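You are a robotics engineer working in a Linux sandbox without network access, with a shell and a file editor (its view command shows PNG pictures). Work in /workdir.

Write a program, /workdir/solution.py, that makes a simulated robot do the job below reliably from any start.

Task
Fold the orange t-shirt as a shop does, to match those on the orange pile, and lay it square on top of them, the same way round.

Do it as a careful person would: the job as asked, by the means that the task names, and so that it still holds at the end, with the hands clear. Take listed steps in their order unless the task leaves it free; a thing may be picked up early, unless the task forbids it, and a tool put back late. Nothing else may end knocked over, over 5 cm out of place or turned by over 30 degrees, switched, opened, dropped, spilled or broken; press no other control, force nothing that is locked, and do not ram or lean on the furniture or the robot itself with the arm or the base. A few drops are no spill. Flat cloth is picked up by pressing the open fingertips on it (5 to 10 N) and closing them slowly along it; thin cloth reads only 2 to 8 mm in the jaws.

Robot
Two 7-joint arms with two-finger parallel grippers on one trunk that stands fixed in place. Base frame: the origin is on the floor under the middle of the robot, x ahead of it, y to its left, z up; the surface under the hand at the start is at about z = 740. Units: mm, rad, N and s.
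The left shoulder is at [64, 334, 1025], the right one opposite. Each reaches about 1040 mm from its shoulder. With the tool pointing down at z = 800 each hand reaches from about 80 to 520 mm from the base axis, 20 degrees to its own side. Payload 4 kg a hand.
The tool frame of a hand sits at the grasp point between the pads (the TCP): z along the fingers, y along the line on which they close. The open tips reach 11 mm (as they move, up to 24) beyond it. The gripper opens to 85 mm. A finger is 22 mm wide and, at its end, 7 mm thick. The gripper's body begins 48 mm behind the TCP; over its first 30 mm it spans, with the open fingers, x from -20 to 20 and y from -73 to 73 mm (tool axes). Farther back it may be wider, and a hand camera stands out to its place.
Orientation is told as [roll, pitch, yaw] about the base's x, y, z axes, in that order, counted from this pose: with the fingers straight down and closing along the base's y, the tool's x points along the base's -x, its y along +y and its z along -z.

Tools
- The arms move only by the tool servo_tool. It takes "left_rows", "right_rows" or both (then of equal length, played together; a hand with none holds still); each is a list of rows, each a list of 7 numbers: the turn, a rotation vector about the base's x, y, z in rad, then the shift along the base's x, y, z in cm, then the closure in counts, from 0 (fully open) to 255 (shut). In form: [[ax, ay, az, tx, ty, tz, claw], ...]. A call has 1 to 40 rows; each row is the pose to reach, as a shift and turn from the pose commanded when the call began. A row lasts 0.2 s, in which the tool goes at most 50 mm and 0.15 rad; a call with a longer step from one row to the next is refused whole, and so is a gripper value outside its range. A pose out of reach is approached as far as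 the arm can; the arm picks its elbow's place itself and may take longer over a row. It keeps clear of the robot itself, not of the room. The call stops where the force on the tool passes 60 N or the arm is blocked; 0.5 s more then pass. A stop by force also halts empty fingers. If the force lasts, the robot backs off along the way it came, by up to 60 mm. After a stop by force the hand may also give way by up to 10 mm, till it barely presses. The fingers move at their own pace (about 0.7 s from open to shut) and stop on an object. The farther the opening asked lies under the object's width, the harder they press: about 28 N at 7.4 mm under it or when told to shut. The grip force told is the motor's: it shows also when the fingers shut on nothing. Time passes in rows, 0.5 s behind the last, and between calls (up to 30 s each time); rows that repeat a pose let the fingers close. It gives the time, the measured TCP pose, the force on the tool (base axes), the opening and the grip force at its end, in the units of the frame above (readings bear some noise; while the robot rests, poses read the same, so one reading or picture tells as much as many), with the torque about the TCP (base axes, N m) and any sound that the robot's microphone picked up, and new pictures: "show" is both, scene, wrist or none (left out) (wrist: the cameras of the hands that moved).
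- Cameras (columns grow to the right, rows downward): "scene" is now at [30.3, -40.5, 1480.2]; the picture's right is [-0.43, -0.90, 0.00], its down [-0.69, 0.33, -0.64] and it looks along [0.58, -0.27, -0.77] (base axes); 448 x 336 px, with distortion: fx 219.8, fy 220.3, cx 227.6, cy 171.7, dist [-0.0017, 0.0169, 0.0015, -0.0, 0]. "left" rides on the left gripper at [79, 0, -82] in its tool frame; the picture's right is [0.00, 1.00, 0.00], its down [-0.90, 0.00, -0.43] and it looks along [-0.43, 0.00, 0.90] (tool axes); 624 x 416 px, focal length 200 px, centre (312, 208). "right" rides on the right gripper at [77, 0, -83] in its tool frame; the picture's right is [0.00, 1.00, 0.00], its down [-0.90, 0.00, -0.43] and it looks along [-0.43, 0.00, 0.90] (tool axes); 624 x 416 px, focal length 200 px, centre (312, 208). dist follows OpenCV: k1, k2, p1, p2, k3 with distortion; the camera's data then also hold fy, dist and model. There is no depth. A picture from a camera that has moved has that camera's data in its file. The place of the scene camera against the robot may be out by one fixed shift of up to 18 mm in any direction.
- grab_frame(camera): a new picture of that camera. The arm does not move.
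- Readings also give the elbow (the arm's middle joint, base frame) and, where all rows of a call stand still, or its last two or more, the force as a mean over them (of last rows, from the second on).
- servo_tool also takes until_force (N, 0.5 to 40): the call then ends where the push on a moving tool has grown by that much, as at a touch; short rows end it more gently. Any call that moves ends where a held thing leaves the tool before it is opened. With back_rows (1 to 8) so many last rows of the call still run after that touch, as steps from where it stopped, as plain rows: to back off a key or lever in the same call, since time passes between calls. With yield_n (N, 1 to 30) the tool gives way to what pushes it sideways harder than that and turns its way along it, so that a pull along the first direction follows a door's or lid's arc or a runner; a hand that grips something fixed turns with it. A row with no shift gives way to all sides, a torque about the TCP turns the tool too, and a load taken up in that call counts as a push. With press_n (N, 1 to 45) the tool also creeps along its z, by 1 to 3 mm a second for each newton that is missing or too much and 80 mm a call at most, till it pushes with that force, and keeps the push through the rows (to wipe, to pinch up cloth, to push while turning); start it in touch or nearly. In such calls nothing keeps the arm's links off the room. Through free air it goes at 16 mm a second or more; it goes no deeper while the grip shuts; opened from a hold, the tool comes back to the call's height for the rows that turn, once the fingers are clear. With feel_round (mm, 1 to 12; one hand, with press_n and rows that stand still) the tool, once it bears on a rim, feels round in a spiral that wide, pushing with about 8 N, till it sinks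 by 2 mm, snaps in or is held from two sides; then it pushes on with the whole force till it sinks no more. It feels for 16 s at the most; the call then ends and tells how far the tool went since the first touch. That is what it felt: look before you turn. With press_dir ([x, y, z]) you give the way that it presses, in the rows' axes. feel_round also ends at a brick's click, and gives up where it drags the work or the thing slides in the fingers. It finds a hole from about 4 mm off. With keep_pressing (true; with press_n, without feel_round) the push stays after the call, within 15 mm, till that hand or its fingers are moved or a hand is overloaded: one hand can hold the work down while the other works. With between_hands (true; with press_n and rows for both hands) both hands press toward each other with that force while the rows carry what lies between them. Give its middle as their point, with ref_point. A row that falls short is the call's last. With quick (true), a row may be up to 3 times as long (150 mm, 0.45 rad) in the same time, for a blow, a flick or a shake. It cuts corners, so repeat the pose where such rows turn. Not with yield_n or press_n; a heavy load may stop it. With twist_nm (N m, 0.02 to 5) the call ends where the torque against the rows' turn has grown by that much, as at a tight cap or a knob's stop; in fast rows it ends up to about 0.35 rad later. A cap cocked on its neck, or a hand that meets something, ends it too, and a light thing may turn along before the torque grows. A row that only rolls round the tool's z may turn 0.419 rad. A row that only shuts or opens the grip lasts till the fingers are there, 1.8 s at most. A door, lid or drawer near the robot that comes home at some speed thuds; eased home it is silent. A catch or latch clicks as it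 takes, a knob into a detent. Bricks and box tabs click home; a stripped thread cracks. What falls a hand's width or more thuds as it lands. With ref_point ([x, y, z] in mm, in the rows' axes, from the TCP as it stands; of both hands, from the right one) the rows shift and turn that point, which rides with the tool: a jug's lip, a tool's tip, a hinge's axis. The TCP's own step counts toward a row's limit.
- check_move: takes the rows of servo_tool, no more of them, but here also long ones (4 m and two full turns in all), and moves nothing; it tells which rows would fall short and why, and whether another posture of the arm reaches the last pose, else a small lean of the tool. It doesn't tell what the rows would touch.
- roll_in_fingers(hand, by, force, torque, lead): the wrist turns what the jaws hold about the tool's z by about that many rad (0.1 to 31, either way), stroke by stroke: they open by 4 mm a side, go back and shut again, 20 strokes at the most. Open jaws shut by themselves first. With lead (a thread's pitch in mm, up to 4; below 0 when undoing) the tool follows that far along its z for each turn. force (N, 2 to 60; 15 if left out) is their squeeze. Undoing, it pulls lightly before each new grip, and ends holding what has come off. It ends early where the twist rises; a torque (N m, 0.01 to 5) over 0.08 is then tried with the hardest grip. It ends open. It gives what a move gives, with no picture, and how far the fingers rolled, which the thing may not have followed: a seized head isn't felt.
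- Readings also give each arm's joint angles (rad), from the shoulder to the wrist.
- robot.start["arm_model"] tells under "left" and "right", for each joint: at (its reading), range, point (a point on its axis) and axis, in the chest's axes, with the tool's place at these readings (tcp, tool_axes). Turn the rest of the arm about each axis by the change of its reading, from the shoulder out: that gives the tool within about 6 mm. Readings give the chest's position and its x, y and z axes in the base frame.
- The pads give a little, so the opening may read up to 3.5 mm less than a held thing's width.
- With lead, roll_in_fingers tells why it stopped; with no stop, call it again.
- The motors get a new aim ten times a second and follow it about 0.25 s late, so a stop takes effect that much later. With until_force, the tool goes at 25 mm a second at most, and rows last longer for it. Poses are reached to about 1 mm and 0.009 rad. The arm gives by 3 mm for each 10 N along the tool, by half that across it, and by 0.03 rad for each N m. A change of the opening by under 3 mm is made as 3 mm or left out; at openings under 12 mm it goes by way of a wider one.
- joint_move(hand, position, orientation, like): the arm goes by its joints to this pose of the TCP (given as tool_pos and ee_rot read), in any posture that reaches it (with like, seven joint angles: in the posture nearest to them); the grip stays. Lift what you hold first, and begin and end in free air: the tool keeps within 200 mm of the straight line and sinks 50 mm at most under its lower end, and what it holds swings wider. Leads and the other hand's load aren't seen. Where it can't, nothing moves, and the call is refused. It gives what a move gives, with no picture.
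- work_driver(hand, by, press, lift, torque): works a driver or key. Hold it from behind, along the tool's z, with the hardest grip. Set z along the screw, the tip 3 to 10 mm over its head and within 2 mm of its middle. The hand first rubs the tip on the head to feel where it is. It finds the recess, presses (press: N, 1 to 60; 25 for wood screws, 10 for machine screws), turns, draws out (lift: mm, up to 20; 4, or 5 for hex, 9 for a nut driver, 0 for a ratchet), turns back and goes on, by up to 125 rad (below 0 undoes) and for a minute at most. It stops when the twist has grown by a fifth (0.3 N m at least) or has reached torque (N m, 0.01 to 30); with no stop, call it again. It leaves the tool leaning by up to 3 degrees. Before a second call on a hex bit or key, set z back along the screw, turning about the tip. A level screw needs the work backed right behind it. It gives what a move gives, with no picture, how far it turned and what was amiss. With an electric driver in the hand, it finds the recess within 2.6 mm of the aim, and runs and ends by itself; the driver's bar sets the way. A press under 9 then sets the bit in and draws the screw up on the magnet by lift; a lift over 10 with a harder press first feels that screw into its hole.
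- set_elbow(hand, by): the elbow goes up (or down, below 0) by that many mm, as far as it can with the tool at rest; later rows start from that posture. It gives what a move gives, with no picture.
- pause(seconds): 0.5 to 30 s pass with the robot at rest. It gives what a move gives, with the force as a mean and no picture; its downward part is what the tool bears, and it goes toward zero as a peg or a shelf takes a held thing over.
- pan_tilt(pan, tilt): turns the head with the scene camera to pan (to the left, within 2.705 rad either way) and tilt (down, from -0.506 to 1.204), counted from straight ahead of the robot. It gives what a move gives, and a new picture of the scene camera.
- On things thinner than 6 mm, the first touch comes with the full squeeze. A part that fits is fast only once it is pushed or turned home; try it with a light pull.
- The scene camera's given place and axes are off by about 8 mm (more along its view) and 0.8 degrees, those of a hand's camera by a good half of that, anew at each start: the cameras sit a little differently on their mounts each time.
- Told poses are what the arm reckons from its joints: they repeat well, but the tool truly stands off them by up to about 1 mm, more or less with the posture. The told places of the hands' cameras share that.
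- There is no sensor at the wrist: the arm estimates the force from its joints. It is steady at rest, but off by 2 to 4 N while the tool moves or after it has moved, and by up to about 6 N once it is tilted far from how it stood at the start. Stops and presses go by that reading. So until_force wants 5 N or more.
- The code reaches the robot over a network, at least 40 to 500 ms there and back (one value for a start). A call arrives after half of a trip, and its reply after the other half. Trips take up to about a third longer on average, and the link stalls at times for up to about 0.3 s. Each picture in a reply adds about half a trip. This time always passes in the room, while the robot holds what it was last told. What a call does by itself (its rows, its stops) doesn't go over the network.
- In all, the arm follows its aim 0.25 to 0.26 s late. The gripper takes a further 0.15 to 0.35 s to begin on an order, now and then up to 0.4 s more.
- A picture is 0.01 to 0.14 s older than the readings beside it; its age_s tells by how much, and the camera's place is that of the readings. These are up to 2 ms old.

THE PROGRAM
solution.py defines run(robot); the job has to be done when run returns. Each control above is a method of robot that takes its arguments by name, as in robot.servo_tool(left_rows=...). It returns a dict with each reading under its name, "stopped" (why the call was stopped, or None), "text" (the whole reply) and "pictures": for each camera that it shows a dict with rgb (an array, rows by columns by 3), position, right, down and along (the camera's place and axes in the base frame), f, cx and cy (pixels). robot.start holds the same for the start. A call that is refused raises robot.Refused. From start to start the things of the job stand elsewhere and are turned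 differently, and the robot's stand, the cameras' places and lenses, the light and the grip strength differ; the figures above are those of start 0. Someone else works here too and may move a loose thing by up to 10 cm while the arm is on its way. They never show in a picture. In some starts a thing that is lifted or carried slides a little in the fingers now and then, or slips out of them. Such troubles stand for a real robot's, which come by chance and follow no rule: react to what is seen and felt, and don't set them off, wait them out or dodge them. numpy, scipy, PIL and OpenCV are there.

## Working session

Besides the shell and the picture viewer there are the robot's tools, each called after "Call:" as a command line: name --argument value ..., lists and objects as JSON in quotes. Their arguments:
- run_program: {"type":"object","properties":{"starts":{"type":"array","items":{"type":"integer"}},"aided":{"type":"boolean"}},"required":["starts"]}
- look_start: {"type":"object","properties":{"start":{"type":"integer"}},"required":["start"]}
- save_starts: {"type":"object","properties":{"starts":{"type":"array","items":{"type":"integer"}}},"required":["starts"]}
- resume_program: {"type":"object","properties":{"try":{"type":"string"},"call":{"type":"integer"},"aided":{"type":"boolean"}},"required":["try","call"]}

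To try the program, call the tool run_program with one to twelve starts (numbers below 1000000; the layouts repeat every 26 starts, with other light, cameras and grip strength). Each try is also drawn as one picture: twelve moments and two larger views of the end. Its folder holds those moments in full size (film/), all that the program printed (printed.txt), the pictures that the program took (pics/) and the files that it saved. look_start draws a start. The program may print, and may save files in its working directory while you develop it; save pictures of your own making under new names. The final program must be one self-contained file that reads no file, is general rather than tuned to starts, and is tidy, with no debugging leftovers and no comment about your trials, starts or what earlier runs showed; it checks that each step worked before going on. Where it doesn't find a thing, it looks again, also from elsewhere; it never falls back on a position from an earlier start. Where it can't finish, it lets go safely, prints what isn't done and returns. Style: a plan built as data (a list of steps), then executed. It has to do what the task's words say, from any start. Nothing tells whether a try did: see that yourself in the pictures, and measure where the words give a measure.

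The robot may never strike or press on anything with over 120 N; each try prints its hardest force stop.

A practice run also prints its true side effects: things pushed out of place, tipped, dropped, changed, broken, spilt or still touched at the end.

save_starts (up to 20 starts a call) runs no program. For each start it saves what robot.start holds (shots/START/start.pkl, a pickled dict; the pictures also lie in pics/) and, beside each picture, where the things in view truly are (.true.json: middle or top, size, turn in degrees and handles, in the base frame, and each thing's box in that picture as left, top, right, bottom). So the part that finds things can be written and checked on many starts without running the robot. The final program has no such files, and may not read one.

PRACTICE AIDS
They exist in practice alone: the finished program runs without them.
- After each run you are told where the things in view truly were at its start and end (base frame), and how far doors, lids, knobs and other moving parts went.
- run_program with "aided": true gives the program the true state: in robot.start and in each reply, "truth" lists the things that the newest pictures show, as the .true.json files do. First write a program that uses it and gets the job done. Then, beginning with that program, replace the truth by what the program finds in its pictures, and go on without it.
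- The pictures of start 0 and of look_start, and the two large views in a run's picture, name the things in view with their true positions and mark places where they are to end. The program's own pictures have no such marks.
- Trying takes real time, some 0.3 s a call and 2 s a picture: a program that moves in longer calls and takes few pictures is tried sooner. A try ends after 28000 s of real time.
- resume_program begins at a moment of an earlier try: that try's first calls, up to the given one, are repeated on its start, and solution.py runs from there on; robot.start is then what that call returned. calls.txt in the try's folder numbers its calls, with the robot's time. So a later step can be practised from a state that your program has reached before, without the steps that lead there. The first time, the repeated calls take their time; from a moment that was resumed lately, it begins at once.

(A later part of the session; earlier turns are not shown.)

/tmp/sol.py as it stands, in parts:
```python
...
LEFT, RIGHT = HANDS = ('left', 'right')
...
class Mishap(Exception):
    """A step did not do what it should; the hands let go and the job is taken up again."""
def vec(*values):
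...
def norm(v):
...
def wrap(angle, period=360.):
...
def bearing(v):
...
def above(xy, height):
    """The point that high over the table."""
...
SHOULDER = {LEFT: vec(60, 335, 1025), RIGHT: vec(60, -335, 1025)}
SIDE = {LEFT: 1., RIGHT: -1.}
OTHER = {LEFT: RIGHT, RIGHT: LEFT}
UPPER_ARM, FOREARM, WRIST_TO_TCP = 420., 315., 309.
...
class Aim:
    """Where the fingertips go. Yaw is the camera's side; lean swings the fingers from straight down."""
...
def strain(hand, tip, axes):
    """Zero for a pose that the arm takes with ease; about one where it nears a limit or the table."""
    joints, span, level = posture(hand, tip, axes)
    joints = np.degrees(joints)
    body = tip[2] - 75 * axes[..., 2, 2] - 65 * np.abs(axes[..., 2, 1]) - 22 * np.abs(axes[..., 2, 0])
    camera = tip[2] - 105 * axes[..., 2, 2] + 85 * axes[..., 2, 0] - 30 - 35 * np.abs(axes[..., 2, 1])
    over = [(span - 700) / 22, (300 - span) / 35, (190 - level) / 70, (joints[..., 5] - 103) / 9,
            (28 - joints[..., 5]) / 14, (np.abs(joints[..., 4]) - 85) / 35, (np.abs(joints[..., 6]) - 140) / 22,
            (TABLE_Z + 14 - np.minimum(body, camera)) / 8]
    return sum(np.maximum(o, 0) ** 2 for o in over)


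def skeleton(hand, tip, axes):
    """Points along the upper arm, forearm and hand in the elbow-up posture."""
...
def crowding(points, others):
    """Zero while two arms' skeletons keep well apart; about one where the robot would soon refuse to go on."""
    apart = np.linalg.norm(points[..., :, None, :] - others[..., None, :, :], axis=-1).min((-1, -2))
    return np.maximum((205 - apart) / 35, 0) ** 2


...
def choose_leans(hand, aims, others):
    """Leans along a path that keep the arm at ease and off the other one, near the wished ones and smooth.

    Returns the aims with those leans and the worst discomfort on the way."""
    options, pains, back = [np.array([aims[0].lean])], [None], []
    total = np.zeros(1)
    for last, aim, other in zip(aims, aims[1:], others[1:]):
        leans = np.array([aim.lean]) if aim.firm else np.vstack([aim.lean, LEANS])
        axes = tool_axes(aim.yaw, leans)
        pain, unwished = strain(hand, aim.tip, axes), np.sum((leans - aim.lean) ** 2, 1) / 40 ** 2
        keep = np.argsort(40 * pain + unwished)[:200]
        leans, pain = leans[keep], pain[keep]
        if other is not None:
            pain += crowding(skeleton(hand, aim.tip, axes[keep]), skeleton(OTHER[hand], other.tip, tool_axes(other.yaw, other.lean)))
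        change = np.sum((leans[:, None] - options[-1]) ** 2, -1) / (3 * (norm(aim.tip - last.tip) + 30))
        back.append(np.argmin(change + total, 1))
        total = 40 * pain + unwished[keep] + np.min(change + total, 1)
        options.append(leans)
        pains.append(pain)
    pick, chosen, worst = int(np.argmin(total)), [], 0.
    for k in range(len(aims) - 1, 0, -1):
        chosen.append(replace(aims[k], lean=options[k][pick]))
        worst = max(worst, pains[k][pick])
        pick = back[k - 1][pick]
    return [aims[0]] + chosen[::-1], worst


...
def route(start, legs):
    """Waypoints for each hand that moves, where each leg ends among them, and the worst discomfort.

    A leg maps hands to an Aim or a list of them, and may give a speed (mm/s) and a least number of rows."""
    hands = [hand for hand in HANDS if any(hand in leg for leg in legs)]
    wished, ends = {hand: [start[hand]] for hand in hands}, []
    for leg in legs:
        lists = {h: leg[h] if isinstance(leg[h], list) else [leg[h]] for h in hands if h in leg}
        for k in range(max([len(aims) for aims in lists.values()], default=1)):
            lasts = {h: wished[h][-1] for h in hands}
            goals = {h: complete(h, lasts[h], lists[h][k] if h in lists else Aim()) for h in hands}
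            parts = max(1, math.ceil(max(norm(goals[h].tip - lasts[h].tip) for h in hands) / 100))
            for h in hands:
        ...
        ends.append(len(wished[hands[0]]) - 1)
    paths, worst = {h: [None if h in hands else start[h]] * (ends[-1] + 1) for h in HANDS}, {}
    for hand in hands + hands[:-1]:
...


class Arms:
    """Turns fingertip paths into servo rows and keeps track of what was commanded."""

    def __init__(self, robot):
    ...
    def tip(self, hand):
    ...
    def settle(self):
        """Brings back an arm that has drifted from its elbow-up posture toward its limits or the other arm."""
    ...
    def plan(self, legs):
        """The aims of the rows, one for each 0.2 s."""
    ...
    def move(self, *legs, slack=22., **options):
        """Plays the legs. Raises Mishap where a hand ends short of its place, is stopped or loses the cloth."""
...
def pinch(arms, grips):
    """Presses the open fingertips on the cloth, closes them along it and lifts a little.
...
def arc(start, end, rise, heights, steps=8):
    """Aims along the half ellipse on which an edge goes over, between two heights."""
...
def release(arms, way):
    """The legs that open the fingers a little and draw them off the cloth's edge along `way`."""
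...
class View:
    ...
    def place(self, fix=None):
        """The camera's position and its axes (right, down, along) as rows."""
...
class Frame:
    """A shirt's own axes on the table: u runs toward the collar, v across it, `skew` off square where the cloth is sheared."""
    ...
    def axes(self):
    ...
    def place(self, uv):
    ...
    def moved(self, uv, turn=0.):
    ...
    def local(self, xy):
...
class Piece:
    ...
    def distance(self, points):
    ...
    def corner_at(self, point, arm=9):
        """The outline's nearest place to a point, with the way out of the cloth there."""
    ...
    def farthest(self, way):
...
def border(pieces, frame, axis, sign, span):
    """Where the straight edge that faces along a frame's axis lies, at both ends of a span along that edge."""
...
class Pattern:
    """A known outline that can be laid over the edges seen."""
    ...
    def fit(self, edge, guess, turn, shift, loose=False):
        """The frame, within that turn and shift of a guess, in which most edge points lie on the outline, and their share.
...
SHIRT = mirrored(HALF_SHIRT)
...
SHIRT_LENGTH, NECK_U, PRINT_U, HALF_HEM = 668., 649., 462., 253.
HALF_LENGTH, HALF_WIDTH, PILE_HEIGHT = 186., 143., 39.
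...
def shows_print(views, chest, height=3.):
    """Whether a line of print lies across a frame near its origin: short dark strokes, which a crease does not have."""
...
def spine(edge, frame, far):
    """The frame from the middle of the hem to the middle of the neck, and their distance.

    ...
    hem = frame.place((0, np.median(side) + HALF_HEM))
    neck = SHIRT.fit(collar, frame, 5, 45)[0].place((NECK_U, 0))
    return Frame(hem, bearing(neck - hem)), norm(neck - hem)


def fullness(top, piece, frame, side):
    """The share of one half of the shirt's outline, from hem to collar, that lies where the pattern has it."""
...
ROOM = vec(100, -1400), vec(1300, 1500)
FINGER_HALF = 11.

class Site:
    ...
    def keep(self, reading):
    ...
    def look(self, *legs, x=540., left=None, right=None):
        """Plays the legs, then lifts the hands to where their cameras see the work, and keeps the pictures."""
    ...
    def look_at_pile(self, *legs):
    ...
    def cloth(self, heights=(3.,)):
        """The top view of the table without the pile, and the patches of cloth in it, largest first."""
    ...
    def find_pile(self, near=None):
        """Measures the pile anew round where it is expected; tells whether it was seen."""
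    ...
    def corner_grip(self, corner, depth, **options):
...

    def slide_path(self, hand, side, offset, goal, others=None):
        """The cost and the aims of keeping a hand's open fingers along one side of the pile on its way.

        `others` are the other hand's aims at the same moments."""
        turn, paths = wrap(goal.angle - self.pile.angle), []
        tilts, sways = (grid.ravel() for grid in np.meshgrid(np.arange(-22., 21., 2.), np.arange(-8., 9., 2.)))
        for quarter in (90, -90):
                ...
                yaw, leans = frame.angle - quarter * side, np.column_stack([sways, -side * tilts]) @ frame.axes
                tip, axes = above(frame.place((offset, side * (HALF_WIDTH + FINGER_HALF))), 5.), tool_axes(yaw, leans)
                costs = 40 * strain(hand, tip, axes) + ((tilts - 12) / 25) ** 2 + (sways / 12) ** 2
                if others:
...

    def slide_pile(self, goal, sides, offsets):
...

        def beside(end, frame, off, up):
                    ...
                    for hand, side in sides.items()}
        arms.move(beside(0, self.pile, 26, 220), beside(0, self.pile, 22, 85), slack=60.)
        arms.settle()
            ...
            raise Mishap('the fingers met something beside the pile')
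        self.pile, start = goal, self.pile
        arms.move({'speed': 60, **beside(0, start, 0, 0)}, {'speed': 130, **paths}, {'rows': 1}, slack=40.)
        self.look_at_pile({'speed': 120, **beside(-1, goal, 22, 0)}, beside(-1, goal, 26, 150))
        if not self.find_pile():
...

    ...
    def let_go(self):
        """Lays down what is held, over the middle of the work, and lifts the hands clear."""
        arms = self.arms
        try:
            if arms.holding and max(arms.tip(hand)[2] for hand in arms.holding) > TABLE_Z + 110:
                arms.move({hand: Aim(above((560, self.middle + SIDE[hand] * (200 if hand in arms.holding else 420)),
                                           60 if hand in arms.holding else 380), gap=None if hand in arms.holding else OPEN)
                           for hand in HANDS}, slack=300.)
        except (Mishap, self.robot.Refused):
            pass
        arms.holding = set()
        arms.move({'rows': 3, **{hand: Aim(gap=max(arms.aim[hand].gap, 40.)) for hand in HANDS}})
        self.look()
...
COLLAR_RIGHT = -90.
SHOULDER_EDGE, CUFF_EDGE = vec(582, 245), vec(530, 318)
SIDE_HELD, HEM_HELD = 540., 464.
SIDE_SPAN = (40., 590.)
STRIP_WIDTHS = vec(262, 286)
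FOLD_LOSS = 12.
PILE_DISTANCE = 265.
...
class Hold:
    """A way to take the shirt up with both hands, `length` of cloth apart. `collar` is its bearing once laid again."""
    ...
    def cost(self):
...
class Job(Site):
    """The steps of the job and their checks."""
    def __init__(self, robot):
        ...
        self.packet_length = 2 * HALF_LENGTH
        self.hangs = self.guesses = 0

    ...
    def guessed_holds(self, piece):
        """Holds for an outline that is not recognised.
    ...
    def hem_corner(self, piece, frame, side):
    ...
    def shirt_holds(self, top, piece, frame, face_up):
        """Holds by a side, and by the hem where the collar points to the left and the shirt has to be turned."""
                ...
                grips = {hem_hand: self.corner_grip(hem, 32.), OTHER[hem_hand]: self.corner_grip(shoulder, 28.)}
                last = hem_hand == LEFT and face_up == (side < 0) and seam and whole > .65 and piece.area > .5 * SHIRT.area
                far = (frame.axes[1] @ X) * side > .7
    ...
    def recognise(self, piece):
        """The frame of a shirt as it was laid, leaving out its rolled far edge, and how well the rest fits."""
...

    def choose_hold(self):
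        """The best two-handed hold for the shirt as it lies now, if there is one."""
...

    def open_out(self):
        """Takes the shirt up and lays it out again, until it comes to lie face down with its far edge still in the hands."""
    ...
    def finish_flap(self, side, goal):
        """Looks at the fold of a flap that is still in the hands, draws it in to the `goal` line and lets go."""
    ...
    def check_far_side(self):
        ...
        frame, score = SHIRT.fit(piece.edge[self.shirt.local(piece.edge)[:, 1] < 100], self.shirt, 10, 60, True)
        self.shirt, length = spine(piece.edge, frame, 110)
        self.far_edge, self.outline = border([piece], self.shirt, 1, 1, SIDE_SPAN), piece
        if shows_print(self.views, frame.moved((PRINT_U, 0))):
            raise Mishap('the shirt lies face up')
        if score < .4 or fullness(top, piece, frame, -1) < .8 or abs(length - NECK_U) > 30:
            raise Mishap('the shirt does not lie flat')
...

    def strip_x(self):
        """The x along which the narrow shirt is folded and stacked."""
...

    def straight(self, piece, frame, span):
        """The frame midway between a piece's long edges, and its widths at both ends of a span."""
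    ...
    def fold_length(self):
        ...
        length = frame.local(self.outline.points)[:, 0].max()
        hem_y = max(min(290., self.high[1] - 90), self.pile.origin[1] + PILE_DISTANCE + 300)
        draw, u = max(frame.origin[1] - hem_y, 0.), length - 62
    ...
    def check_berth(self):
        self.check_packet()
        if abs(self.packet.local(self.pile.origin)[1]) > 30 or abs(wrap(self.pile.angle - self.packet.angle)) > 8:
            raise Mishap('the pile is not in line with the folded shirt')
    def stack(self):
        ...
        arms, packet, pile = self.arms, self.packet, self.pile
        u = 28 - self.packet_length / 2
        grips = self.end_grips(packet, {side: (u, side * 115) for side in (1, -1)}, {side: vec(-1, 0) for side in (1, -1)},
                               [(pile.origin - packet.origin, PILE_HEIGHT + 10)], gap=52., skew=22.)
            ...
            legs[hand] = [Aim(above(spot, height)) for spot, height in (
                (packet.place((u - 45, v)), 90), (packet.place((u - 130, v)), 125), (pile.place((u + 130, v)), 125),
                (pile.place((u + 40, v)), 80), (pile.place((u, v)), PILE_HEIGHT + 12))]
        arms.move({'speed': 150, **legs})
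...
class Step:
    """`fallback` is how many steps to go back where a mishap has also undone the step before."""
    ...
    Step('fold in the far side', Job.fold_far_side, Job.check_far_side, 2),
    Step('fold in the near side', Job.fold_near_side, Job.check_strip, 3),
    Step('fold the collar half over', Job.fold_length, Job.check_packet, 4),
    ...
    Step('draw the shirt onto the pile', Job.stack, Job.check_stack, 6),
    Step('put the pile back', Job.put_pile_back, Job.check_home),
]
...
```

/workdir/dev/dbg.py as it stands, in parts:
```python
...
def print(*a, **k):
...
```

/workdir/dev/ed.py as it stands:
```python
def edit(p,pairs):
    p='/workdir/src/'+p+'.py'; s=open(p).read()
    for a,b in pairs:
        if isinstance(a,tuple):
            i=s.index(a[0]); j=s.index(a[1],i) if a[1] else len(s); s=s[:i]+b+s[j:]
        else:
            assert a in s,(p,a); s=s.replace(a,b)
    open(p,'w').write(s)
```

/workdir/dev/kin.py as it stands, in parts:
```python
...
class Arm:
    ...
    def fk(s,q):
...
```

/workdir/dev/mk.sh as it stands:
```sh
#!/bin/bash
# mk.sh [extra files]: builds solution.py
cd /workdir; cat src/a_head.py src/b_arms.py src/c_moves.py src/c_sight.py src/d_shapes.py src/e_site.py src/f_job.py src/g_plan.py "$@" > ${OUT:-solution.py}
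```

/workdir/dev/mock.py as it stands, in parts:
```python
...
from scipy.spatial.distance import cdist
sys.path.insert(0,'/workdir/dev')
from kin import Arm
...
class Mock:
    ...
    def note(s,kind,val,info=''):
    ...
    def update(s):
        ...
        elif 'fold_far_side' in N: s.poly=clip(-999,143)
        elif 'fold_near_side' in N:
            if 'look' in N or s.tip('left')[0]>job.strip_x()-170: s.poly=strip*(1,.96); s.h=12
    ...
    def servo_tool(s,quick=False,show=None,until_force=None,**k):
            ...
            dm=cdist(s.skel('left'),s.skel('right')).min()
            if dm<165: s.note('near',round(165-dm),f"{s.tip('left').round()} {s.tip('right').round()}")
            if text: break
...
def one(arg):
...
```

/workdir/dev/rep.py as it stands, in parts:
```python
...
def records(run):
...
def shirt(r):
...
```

```bash
cd /workdir; python - <<'E'
import sys; sys.path.insert(0,'/workdir/dev')
from ed import edit
edit('b_arms',[
('"""Zero for a pose that the arm takes with ease; about one where it nears a limit or the table."""','"""Zero for a pose that the arm takes with ease; about one where it nears a limit or the table, or swings out."""'),
('''    over = [(span - 700) / 22,''','''    outward = SIDE[hand] * (tip[1] - (WRIST_TO_TCP + 24) * axes[..., 1, 2]) - max(SIDE[hand] * tip[1], SHOULDER[LEFT][1])
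    over = [(outward - 75) / 50, (span - 700) / 22,'''),
('np.maximum((205 - apart) / 35, 0) ** 2','np.maximum((190 - apart) / 35, 0) ** 2'),
(('    paths, worst = {h: [None if h in hands','class Arms:'),'''    plans = []
    for order in itertools.permutations(hands):
        paths, worst = {h: wished.get(h, [start[h]] * (ends[-1] + 1)) for h in HANDS}, {}
        for hand in order + order[:-1]:
            paths[hand], worst[hand] = choose_leans(hand, wished[hand], paths[OTHER[hand]])
        unwished = np.mean([np.sum((aim.lean - wish.lean) ** 2) for h in hands for aim, wish in zip(paths[h], wished[h])])
        plans.append((max(worst.values()), unwished / 40 ** 2, {hand: paths[hand] for hand in hands}))
    worst, _, paths = min(plans, key=lambda plan: 4 * plan[0] + plan[1])
    return paths, ends, worst


'''),
('''        if other is not None:
            pain += crowding(''','''        pain += crowding('''),
])
edit('e_site',[
('''    def slide_path(self, hand, side, offset, goal, others=None):
        """The cost and the aims of keeping a hand's open fingers along one side of the pile on its way.

        `others` are the other hand's aims at the same moments."""''','''    def slide_path(self, hand, side, offset, goal, others=None):
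        """The cost and the aims of keeping a hand's open fingers along one side of the pile on its way.

        Both tips stay down at the table, to catch the lowest shirt. `others` are the other hand's aims at the same moments."""'''),
('np.arange(-22., 21., 2.), np.arange(-8., 9., 2.)','np.arange(-22., 21., 2.), np.arange(-4., 5., 2.)'),
('above(frame.place((offset, side * (HALF_WIDTH + FINGER_HALF))), 5.)','above(frame.place((offset, side * (HALF_WIDTH + FINGER_HALF - PILE_GIVE))), .5)'),
('((tilts - 12) / 25) ** 2 + (sways / 12) ** 2','((tilts - 10) / 15) ** 2 + (sways / 3) ** 2'),
('FINGER_HALF = 11.','FINGER_HALF, PILE_GIVE = 11., 4.'),
(('        arms.move(beside(0, self.pile, 26, 220)','        self.pile, start = goal'),'''        for off in (26, 52):
            arms.move(beside(0, self.pile, off + 4, 220), beside(0, self.pile, off, 85), slack=60.)
            arms.settle()
            arms.move({'speed': 200, **beside(0, self.pile, off, 60)})
            if not arms.move({'speed': 60, **beside(0, self.pile, off, 3)}, until_force=14.)['stopped']:
                break
        else:
            raise Mishap('the fingers met something beside the pile')
'''),
("self.look_at_pile({'speed': 120, **beside(-1, goal, 22, 0)}, beside(-1, goal, 26, 150))","self.look_at_pile({'speed': 120, **beside(-1, goal, 26, 2)}, beside(-1, goal, 30, 150))"),
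])
edit('f_job',[
('SHOULDER_EDGE, CUFF_EDGE = vec(582, 245), vec(530, 318)','SHOULDER_EDGE = vec(582, 245)'),
('STRIP_WIDTHS = vec(262, 286)','STRIP_WIDTHS = vec(270, 286)'),
('piece.area > .5 * SHIRT.area','piece.area > .75 * SHIRT.area'),
(('    def choose_hold(self):','    def open_out'),'''    def choose_hold(self, last):
        """The best two-handed hold for the shirt as it lies now, other than at the `last` places held, if there is one."""
        self.find_pile()
        top, (piece, *_) = self.cloth()
        holds = []

        def useful(hold):
            return hold.cost() < 30 and any(norm(hold.grips[hand].point - last[hand][:2]) > 130 for hand in HANDS)
        if piece.area > .45 * SHIRT.area:
            frame, score = self.recognise(piece)
            if score > .33:
                face_up = shows_print(self.views, frame.moved((PRINT_U, 0)))
                holds = list(filter(useful, self.shirt_holds(top, piece, frame, face_up)))
        if not holds and self.guesses < 2:
            self.guesses += 1
            holds = list(filter(useful, self.guessed_holds(piece)))
        return min(holds, key=Hold.cost, default=None)

'''),
('''        arms = self.arms
        for _ in range(12):
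            hold, self.shirt = self.choose_hold(), None
            if not hold:
                self.hangs, self.guesses = self.hangs + 1, 0
''','''        arms = self.arms
        last = {hand: SHOULDER[hand] for hand in HANDS}
        for _ in range(12):
            self.lays += 1
            hold, self.shirt = self.choose_hold(last) if self.lays < 8 else None, None
            if not hold:
                self.hangs, self.guesses, self.lays = self.hangs + 1, 0, 0
'''),
('''            arms.holding = set()
            self.look({'rows': 3,''','''            arms.holding, last = set(), {hand: arms.tip(hand) for hand in HANDS}
            self.look({'rows': 3,'''),
('self.hangs = self.guesses = 0','self.hangs = self.guesses = self.lays = 0'),
(('    def strip_x(self):','    def straight(self'),'''    def fold_sleeve(self):
        """Lays the near sleeve in on the back, so that the side, folded next, wraps it."""
        arms, frame = self.arms, self.shirt
        pinch(arms, {RIGHT: self.corner_grip(self.outline.farthest(vec(.2, -1) @ frame.axes), 30., skew=88.)})
        u, v = frame.local(arms.tip(RIGHT))
        end = frame.place((u, max(-2 * HALF_HEM - v, v + 110)))
        arms.move({'speed': 180, RIGHT: arc(arms.tip(RIGHT)[:2], end, 35, (25, 20))})
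        self.look(*release(arms, frame.axes[1]), x=frame.origin[0] - 200)

    def check_sleeve(self):
        self.outline = piece = self.cloth((3., 10.))[1][0]
        if self.shirt.local(piece.points)[:, 1].min() < -HALF_HEM - 45:
            raise Mishap('the near sleeve is not folded in')
        if np.abs(border([piece], self.shirt, 1, 1, SIDE_SPAN) - self.far_edge).max() > 20:
            raise Mishap('the shirt has moved')

    def strip_x(self):
        """The x along which the narrow shirt is folded and stacked."""
        return max(520., self.low[0] + HALF_WIDTH + 30)

    def fold_near_side(self):
        """Takes the near side at the hem and the shoulder, draws the shirt nearer by it and folds it in."""
        arms, frame, piece = self.arms, self.shirt, self.outline
        hem = self.hem_corner(piece, frame, -1)
        if not hem:
            raise Mishap('the near corner of the hem is not in sight')
        shoulder = piece.corner_at(frame.place((570, -HALF_HEM)), 6)
        pinch(arms, {LEFT: self.corner_grip(hem, 32.), RIGHT: self.corner_grip(shoulder, 30.)})
        held = {hand: frame.local(arms.tip(hand)) for hand in HANDS}
        outline = Pattern(frame.local(piece.points))
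        nearer = Frame(vec(self.strip_x(), frame.origin[1]), COLLAR_RIGHT)
        taut = {LEFT: vec(-8, 0), RIGHT: vec(12, 0)}
        self.keep(arms.move({'speed': 160, **{hand: [Aim(above(at.place(uv + taut[hand]), 45)) for at in (frame, nearer)]
                                              for hand, uv in held.items()}}, {'rows': 1}, show='scene'))
        edge = np.vstack([part.edge for part in self.cloth((3., 10.))[1]])
        edge = edge[nearer.local(edge)[:, 1] > -60]
        seen, score = outline.fit(edge, nearer, 5, 30) if len(edge) > 60 else (None, 0.)
        self.shirt = frame = seen if score > .5 else nearer
        goal, legs = self.far_edge - STRIP_WIDTHS, {}
        for hand, (u, v) in held.items():
            line = np.interp(u, SIDE_SPAN, goal) - 8
            legs[hand] = arc(arms.tip(hand)[:2], frame.place((u + taut[hand][0] / 2, 2 * line - v)), .8 * (line - v) - 25, (45, 32))
        self.keep(arms.move({'speed': 220, **legs}, {'rows': 1}, show='both'))
        self.finish_flap(-1, goal)

'''),
('hem_y = max(min(290., self.high[1] - 90), self.pile.origin[1] + PILE_DISTANCE + 300)',
 'hem_y = max(np.clip(self.low[1] + 850, min(290., self.high[1] - 110), 400.), self.pile.origin[1] + PILE_DISTANCE + 300)'),
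('''        u = 28 - self.packet_length / 2
''','''        u, end = 28 - self.packet_length / 2, 14 - HALF_LENGTH
'''),
('''(pile.place((u + 130, v)), 125),
                (pile.place((u + 40, v)), 80), (pile.place((u, v)), PILE_HEIGHT + 12))]''','''(pile.place((end + 130, v)), 125),
                (pile.place((end + 40, v)), 80), (pile.place((end, v)), PILE_HEIGHT + 12))]'''),
("> 30 or abs(wrap(self.pile.angle - self.packet.angle)) > 8:","> 18 or abs(wrap(self.pile.angle - self.packet.angle)) > 5:"),
("        self.shirt, length = spine(piece.edge, frame, 110)\n","        self.shirt, length, collar = spine(piece.edge, frame, 110)\n"),
("if score < .4 or fullness(top, piece, frame, -1) < .8 or abs(length - NECK_U) > 30:","if score < .4 or collar < .73 or fullness(top, piece, frame, -1) < .8 or abs(length - NECK_U) > 24:"),
])
edit('d_shapes',[
('to the middle of the neck, and their distance.','to the middle of the neck, their distance and how well the collar fits.'),
('''    neck = SHIRT.fit(collar, frame, 5, 45)[0].place((NECK_U, 0))
    return Frame(hem, bearing(neck - hem)), norm(neck - hem)''','''    fitted, score = SHIRT.fit(collar, frame, 5, 45)
    neck = fitted.place((NECK_U, 0))
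    return Frame(hem, bearing(neck - hem)), norm(neck - hem), score''')])
edit('g_plan',[(('    Step(\'fold in the near side\'','    Step(\'put the pile back\''),'''    Step('fold in the near sleeve', Job.fold_sleeve, Job.check_sleeve, 3),
    Step('fold in the near side', Job.fold_near_side, Job.check_strip, 4),
    Step('fold the collar half over', Job.fold_length, Job.check_packet, 5),
    Step('set the pile in line with the shirt', Job.turn_pile, Job.check_berth, 6),
    Step('draw the shirt onto the pile', Job.stack, Job.check_stack, 7),
''')])
s=open('/workdir/dev/mock.py').read()
s=s.replace("        elif 'fold_near_side' in N:","        elif 'fold_sleeve' in N: s.poly=clip(-255,143)\n        elif 'fold_near_side' in N:")
s=s.replace("            if dm<165:","            wall=min(s.arm['right'].fk(s.q['right'])[2][k][1] for k in (3,5))-(s.lo[1]-250)\n            if wall<150: s.note('wall',round(150-wall),f\"{s.tip('right').round()}\")\n            if dm<150:").replace("round(165-dm)","round(150-dm)")
open('/workdir/dev/mock.py','w').write(s)
E
OUT=/tmp/sol.py dev/mk.sh; export OMP_NUM_THREADS=1; (python dev/mock.py 4 17 6 8 3 > /tmp/a.txt 2>&1 &  python dev/mock.py 11 20 0 19 12 > /tmp/b.txt 2>&1; wait); cut -c1-200 /tmp/a.txt /tmp/b.txt
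```

```text
== layout 4 (417, 88)
done
   sim 236 s, cpu 14 s, elbows 8 [None, '-90.0 -5', '-90.0 -14']
   MOCK make_room/push_pile/slide_pile/look_at_pile/look wall 2 [ 383. -172. 1128.]
   MOCK open_out/hang wall 0 [ 419. -251. 1128.]
   MOCK turn_pile/disturb_pile/look_at_pile/look wall 68 [ 384. -171. 1128.]
   MOCK turn_pile/carry_pile/slide_pile wall 65 [ 394. -185. 1105.]
   MOCK  wall 68 [ 401. -264.  791.]
   MOCK look_at_pile/look wall 91 [ 401. -299.  797.]
   MOCK put_pile_back/straighten_pile/carry_pile/slide_pile wall 32 [ 445. -131. 1091.]
   MOCK put_pile_back/push_pile/slide_pile wall 16 [ 410. -263.  885.]
== layout 17 (516, -13)
done
   sim 245 s, cpu 14 s, elbows 8 [None, '-90.0 -5', '-90.0 -14']
   MOCK turn_pile/disturb_pile/look_at_pile/look wall 18 [ 384. -273. 1127.]
   MOCK turn_pile/push_pile/slide_pile wall 3 [ 397. -287. 1105.]
   MOCK look_at_pile/look wall 10 [ 402. -355.  797.]
== layout 6 (566, -63)
done
   sim 240 s, cpu 15 s, elbows 4 [None, '-90.0 -5', '-90.0 -14']
== layout 8 (416, -112)
done
   sim 250 s, cpu 15 s, elbows 5 [None, '-90.0 -6', '-90.0 -14']
== layout 3 (616, -613)
done
   sim 227 s, cpu 13 s, elbows 4 [None, '-90.0 -6', '-90.0 -14']
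   MOCK fold_length/pinch near 13 [ 440. -202.  817.] [ 680. -201.  814.]
   MOCK turn_pile/carry_pile/slide_pile/look_at_pile/look near 12 [ 382. -214.  732.] [ 744. -213.  734.]
   MOCK put_pile_back/straighten_pile/carry_pile/slide_pile near 11 [ 382. -215.  815.] [ 744. -213.  817.]
== layout 11 (466, -62)
done
   sim 244 s, cpu 14 s, elbows 8 [None, '-90.0 -6', '-90.0 -14']
   MOCK turn_pile/disturb_pile/look_at_pile/look wall 14 [ 384. -317. 1128.]
== layout 20 (416, -912)
done
   sim 250 s, cpu 14 s, elbows 8 [None, '-90.0 -6', '-90.0 -14']
   MOCK fold_length/pinch near 3 [ 391. -390.  819.] [ 640. -395.  816.]
   MOCK put_pile_back/straighten_pile/carry_pile/slide_pile near 17 [ 341. -271.  816.] [ 699. -266.  814.]
== layout 0 (466, -762)
done
   sim 238 s, cpu 14 s, elbows 5 [None, '-90.0 -6', '-90.0 -14']
   MOCK turn_pile/carry_pile/slide_pile/look_at_pile/look near 2 [ 342. -211.  732.] [ 703. -211.  734.]
   MOCK pinch near 62 [631.   3. 815.] [401.   3. 817.]
   MOCK put_pile_back/straighten_pile/carry_pile/slide_pile near 11 [ 343. -211.  790.] [ 704. -211.  792.]
== layout 19 (466, -362)
done
   sim 229 s, cpu 15 s, elbows 5 [None, '-90.0 -6', '-90.0 -14']
   MOCK fold_length/pinch near 11 [ 399. -139.  817.] [ 639. -139.  814.]
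   MOCK pinch near 71 [631.   3. 815.] [401.   3. 817.]
   MOCK put_pile_back/straighten_pile/carry_pile/slide_pile near 16 [ 342. -212.  815.] [ 703. -211.  817.]
== layout 12 (566, -712)
done
   sim 245 s, cpu 13 s, elbows 8 [None, '-90.0 -6', '-90.0 -14']
   MOCK fold_length/pinch near 56 [ 398. -202.  816.] [ 638. -201.  814.]
   MOCK put_pile_back/straighten_pile/carry_pile/slide_pile near 4 [ 342. -211.  815.] [ 705. -208.  817.]
```

```bash
cd /workdir; python - <<'E'
import sys; sys.path.insert(0,'/workdir/dev')
from tv import *
from scipy.spatial.transform import Rotation as Rot
n=0
for s in (4,17,8,6,0):
    R=[x for x in records(f'027_start{s}') if 'refused' not in x[3]]
    for a,b in zip(R,R[1:]):
        if b[1]=='set_elbow' and n<26:
            h=b[2]['hand']; r=b[3]; ax=Rot.from_euler('xyz',r[h+'_ee_rot']).as_matrix()@m.FINGERS_DOWN; tip=np.array(r[h+'_tool_pos'])+24*ax[:,2]
            ideal=m.skeleton(h,tip,ax)[3]; n+=1
            print(s,b[0],h[0],'by %.0f'%b[2]['by'],'ideal',ideal.round(),'before',(a[3][h+'_elbow']-ideal).round(),'after',(r[h+'_elbow']-ideal).round(),'%.1fs'%(r['time']-a[3]['time']),[l for l in r['text'].split('\n') if ':' not in l[:22] or 'stop' in l][:1])
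E
```

```text
4 36 l by 65 ideal [ 276.  412. 1377.] before [  78. -165.  -63.] after [ 15. -39.  -3.] 2.4s []
4 37 r by 87 ideal [ 450. -194. 1092.] before [ 29. -97. -80.] after [  9. -22.   1.] 5.4s []
4 41 r by 151 ideal [  68. -221. 1429.] before [ -33.  227. -151.] after [ -33.  227. -151.] 1.1s ['right hand out of reach, approached as far as the arm can: row 1']
4 45 r by 140 ideal [ 211. -153. 1372.] before [ -39.  171. -139.] after [-34.  35.  -3.] 4.2s []
4 47 r by 34 ideal [ 320. -131. 1285.] before [ 78. -87. -34.] after [ 33. -38.  -4.] 2.0s []
4 56 r by 35 ideal [  64. -207. 1425.] before [116.  49. -35.] after [116.  50. -35.] 1.2s ['right hand out of reach, approached as far as the arm can: row 1']
4 60 r by 60 ideal [ 212. -153. 1372.] before [126. -46. -59.] after [ 40. -28.  -4.] 3.1s []
4 62 r by 34 ideal [ 212.   -3. 1232.] before [ 93. -32. -34.] after [ 49. -19.  -5.] 1.8s []
4 68 r by 76 ideal [ 211. -154. 1372.] before [141. -41. -75.] after [ 38. -25.  -3.] 3.4s []
4 70 l by 17 ideal [ 317.  547. 1281.] before [ 43. -48. -14.] after [ 38. -44. -11.] 1.1s []
4 71 r by 28 ideal [ 227.   -6. 1226.] before [ 85. -35. -28.] after [ 52. -22.  -6.] 1.8s []
4 77 r by 85 ideal [ 211. -153. 1372.] before [148. -41. -84.] after [ 38. -26.  -3.] 3.5s []
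4 79 r by 40 ideal [ 261.  -29. 1232.] before [ 91. -49. -40.] after [ 39. -22.  -3.] 2.1s []
4 85 r by 87 ideal [ 211. -154. 1373.] before [150. -38. -87.] after [ 40. -27.  -3.] 3.5s []
4 88 l by 24 ideal [ 232.  387. 1405.] before [  44. -112.  -23.] after [ 18. -53.  -5.] 1.8s []
17 14 l by 57 ideal [ 204.  438. 1406.] before [ 123. -136.  -57.] after [ 32. -42.  -5.] 2.4s []
17 25 l by 30 ideal [ 332.  413. 1335.] before [  40. -110.  -29.] after [ 13. -40.  -3.] 1.9s []
17 26 r by 65 ideal [ 467. -256. 1094.] before [ 13. -91. -60.] after [  5. -24.  -1.] 3.9s []
17 54 r by 31 ideal [ 178. -136. 1376.] before [-112.   78.  -30.] after [-43.  30.  -3.] 2.4s []
17 61 l by 65 ideal [ 333.  174. 1300.] before [ 86. 120. -59.] after [13. 18.  2.] 2.7s []
17 62 r by 40 ideal [ 329. -397. 1341.] before [ 39. 126. -36.] after [ 6. 22. -1.] 2.2s []
17 67 l by 30 ideal [ -21.  369. 1436.] before [113. 139. -31.] after [33. 59. -5.] 2.6s []
17 78 r by 21 ideal [ 396. -231. 1255.] before [ 26. -68. -17.] after [ 10. -28.  -2.] 1.7s ['hardest press of base, trunk or arm so far: 40 N']
17 83 l by 17 ideal [ -11.  355. 1438.] before [  -5. -145.  -18.] after [-11. -81.  -4.] 2.1s ['hardest press of base, trunk or arm so far: 40 N']
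8 48 l by 22 ideal [ 183.   72. 1329.] before [ 89.  34. -19.] after [42. 16. -2.] 1.7s ['hardest press of base, trunk or arm so far: 52 N']
8 55 r by 66 ideal [ 245. -452. 1383.] before [113. 140. -61.] after [41. 59. -9.] 2.2s ['hardest press of base, trunk or arm so far: 52 N']
```

```bash
cd /workdir; ls; ls src dev; wc -l src/*; cat dev/mk.sh dev/go.sh dev/opt1.py
```

```text
dev
pics
runs
shots
solution.py
src
start0
dev:
base.py
chk.py
dbg.py
e1.py
e2.py
e3.py
e4.py
e5.py
e5h.py
ed.py
final.py
go.sh
kin.py
lk.py
looks024.pkl
mk.sh
mock.py
mont.py
mv.py
off.py
old.py
opt1.py
piles.py
prims.py
rect.py
rep.py
stage.py
study.py
t1.py
t2.py
top.py
tv.py

src:
a_head.py
b_arms.py
c_moves.py
c_sight.py
d_shapes.py
e_site.py
f_job.py
g_plan.py
   58 src/a_head.py
  285 src/b_arms.py
   90 src/c_moves.py
  161 src/c_sight.py
  195 src/d_shapes.py
  167 src/e_site.py
  502 src/f_job.py
   58 src/g_plan.py
 1516 total
#!/bin/bash
# mk.sh [extra files]: builds solution.py
cd /workdir; cat src/a_head.py src/b_arms.py src/c_moves.py src/c_sight.py src/d_shapes.py src/e_site.py src/f_job.py src/g_plan.py "$@" > ${OUT:-solution.py}
#!/bin/bash
# go.sh limit_seconds [python lines...]: builds a logging solution.py
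cd /workdir; L=$1; shift
{ echo "_UNTIL = ($(( $(date +%s) + L )), $L)"; for a in "$@"; do echo "$a"; done; } > /tmp/opts.py
dev/mk.sh dev/dbg.py /tmp/opts.py; python -c "import ast;ast.parse(open('solution.py').read())"; date
_m = re.search(r'start(\d+)', _os.environ.get('RUN', _os.getcwd()))
_N = int(_m.group(1)) if _m else 0
_V = {0: 0, 3: 1, 4: 2, 6: 3, 7: 0, 13: 1, 17: 2, 20: 3, 21: 0, 8: 1, 12: 2, 19: 3}.get(_N, _N % 4)
if _V & 1: SHOULDER_EDGE = vec(572, 268)
if _V & 2: CUFF_EDGE = vec(478, 362)


def _loose(check, words, after=0):
    seen = []
    def inner(job):
        try:
            check(job)
        except Mishap as e:
            if not any(w in str(e) for w in words): raise
            seen.append(1)
            if len(seen) <= after: raise
            print('setback (ignored): %s' % e)
    return inner


PLAN[3].check = _loose(PLAN[3].check, ['does not lie flat', 'not folded in straight'], 1)
PLAN[4].check = _loose(PLAN[4].check, ['not folded in straight'])
PLAN[5].check = _loose(PLAN[5].check, ['not the size', 'is not up'])
PLAN[6].check = _loose(PLAN[6].check, ['not the size', 'is not up'])
PLAN[7].check = _loose(PLAN[7].check, ['lie square'])
MOST_MISHAPS = 5
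```

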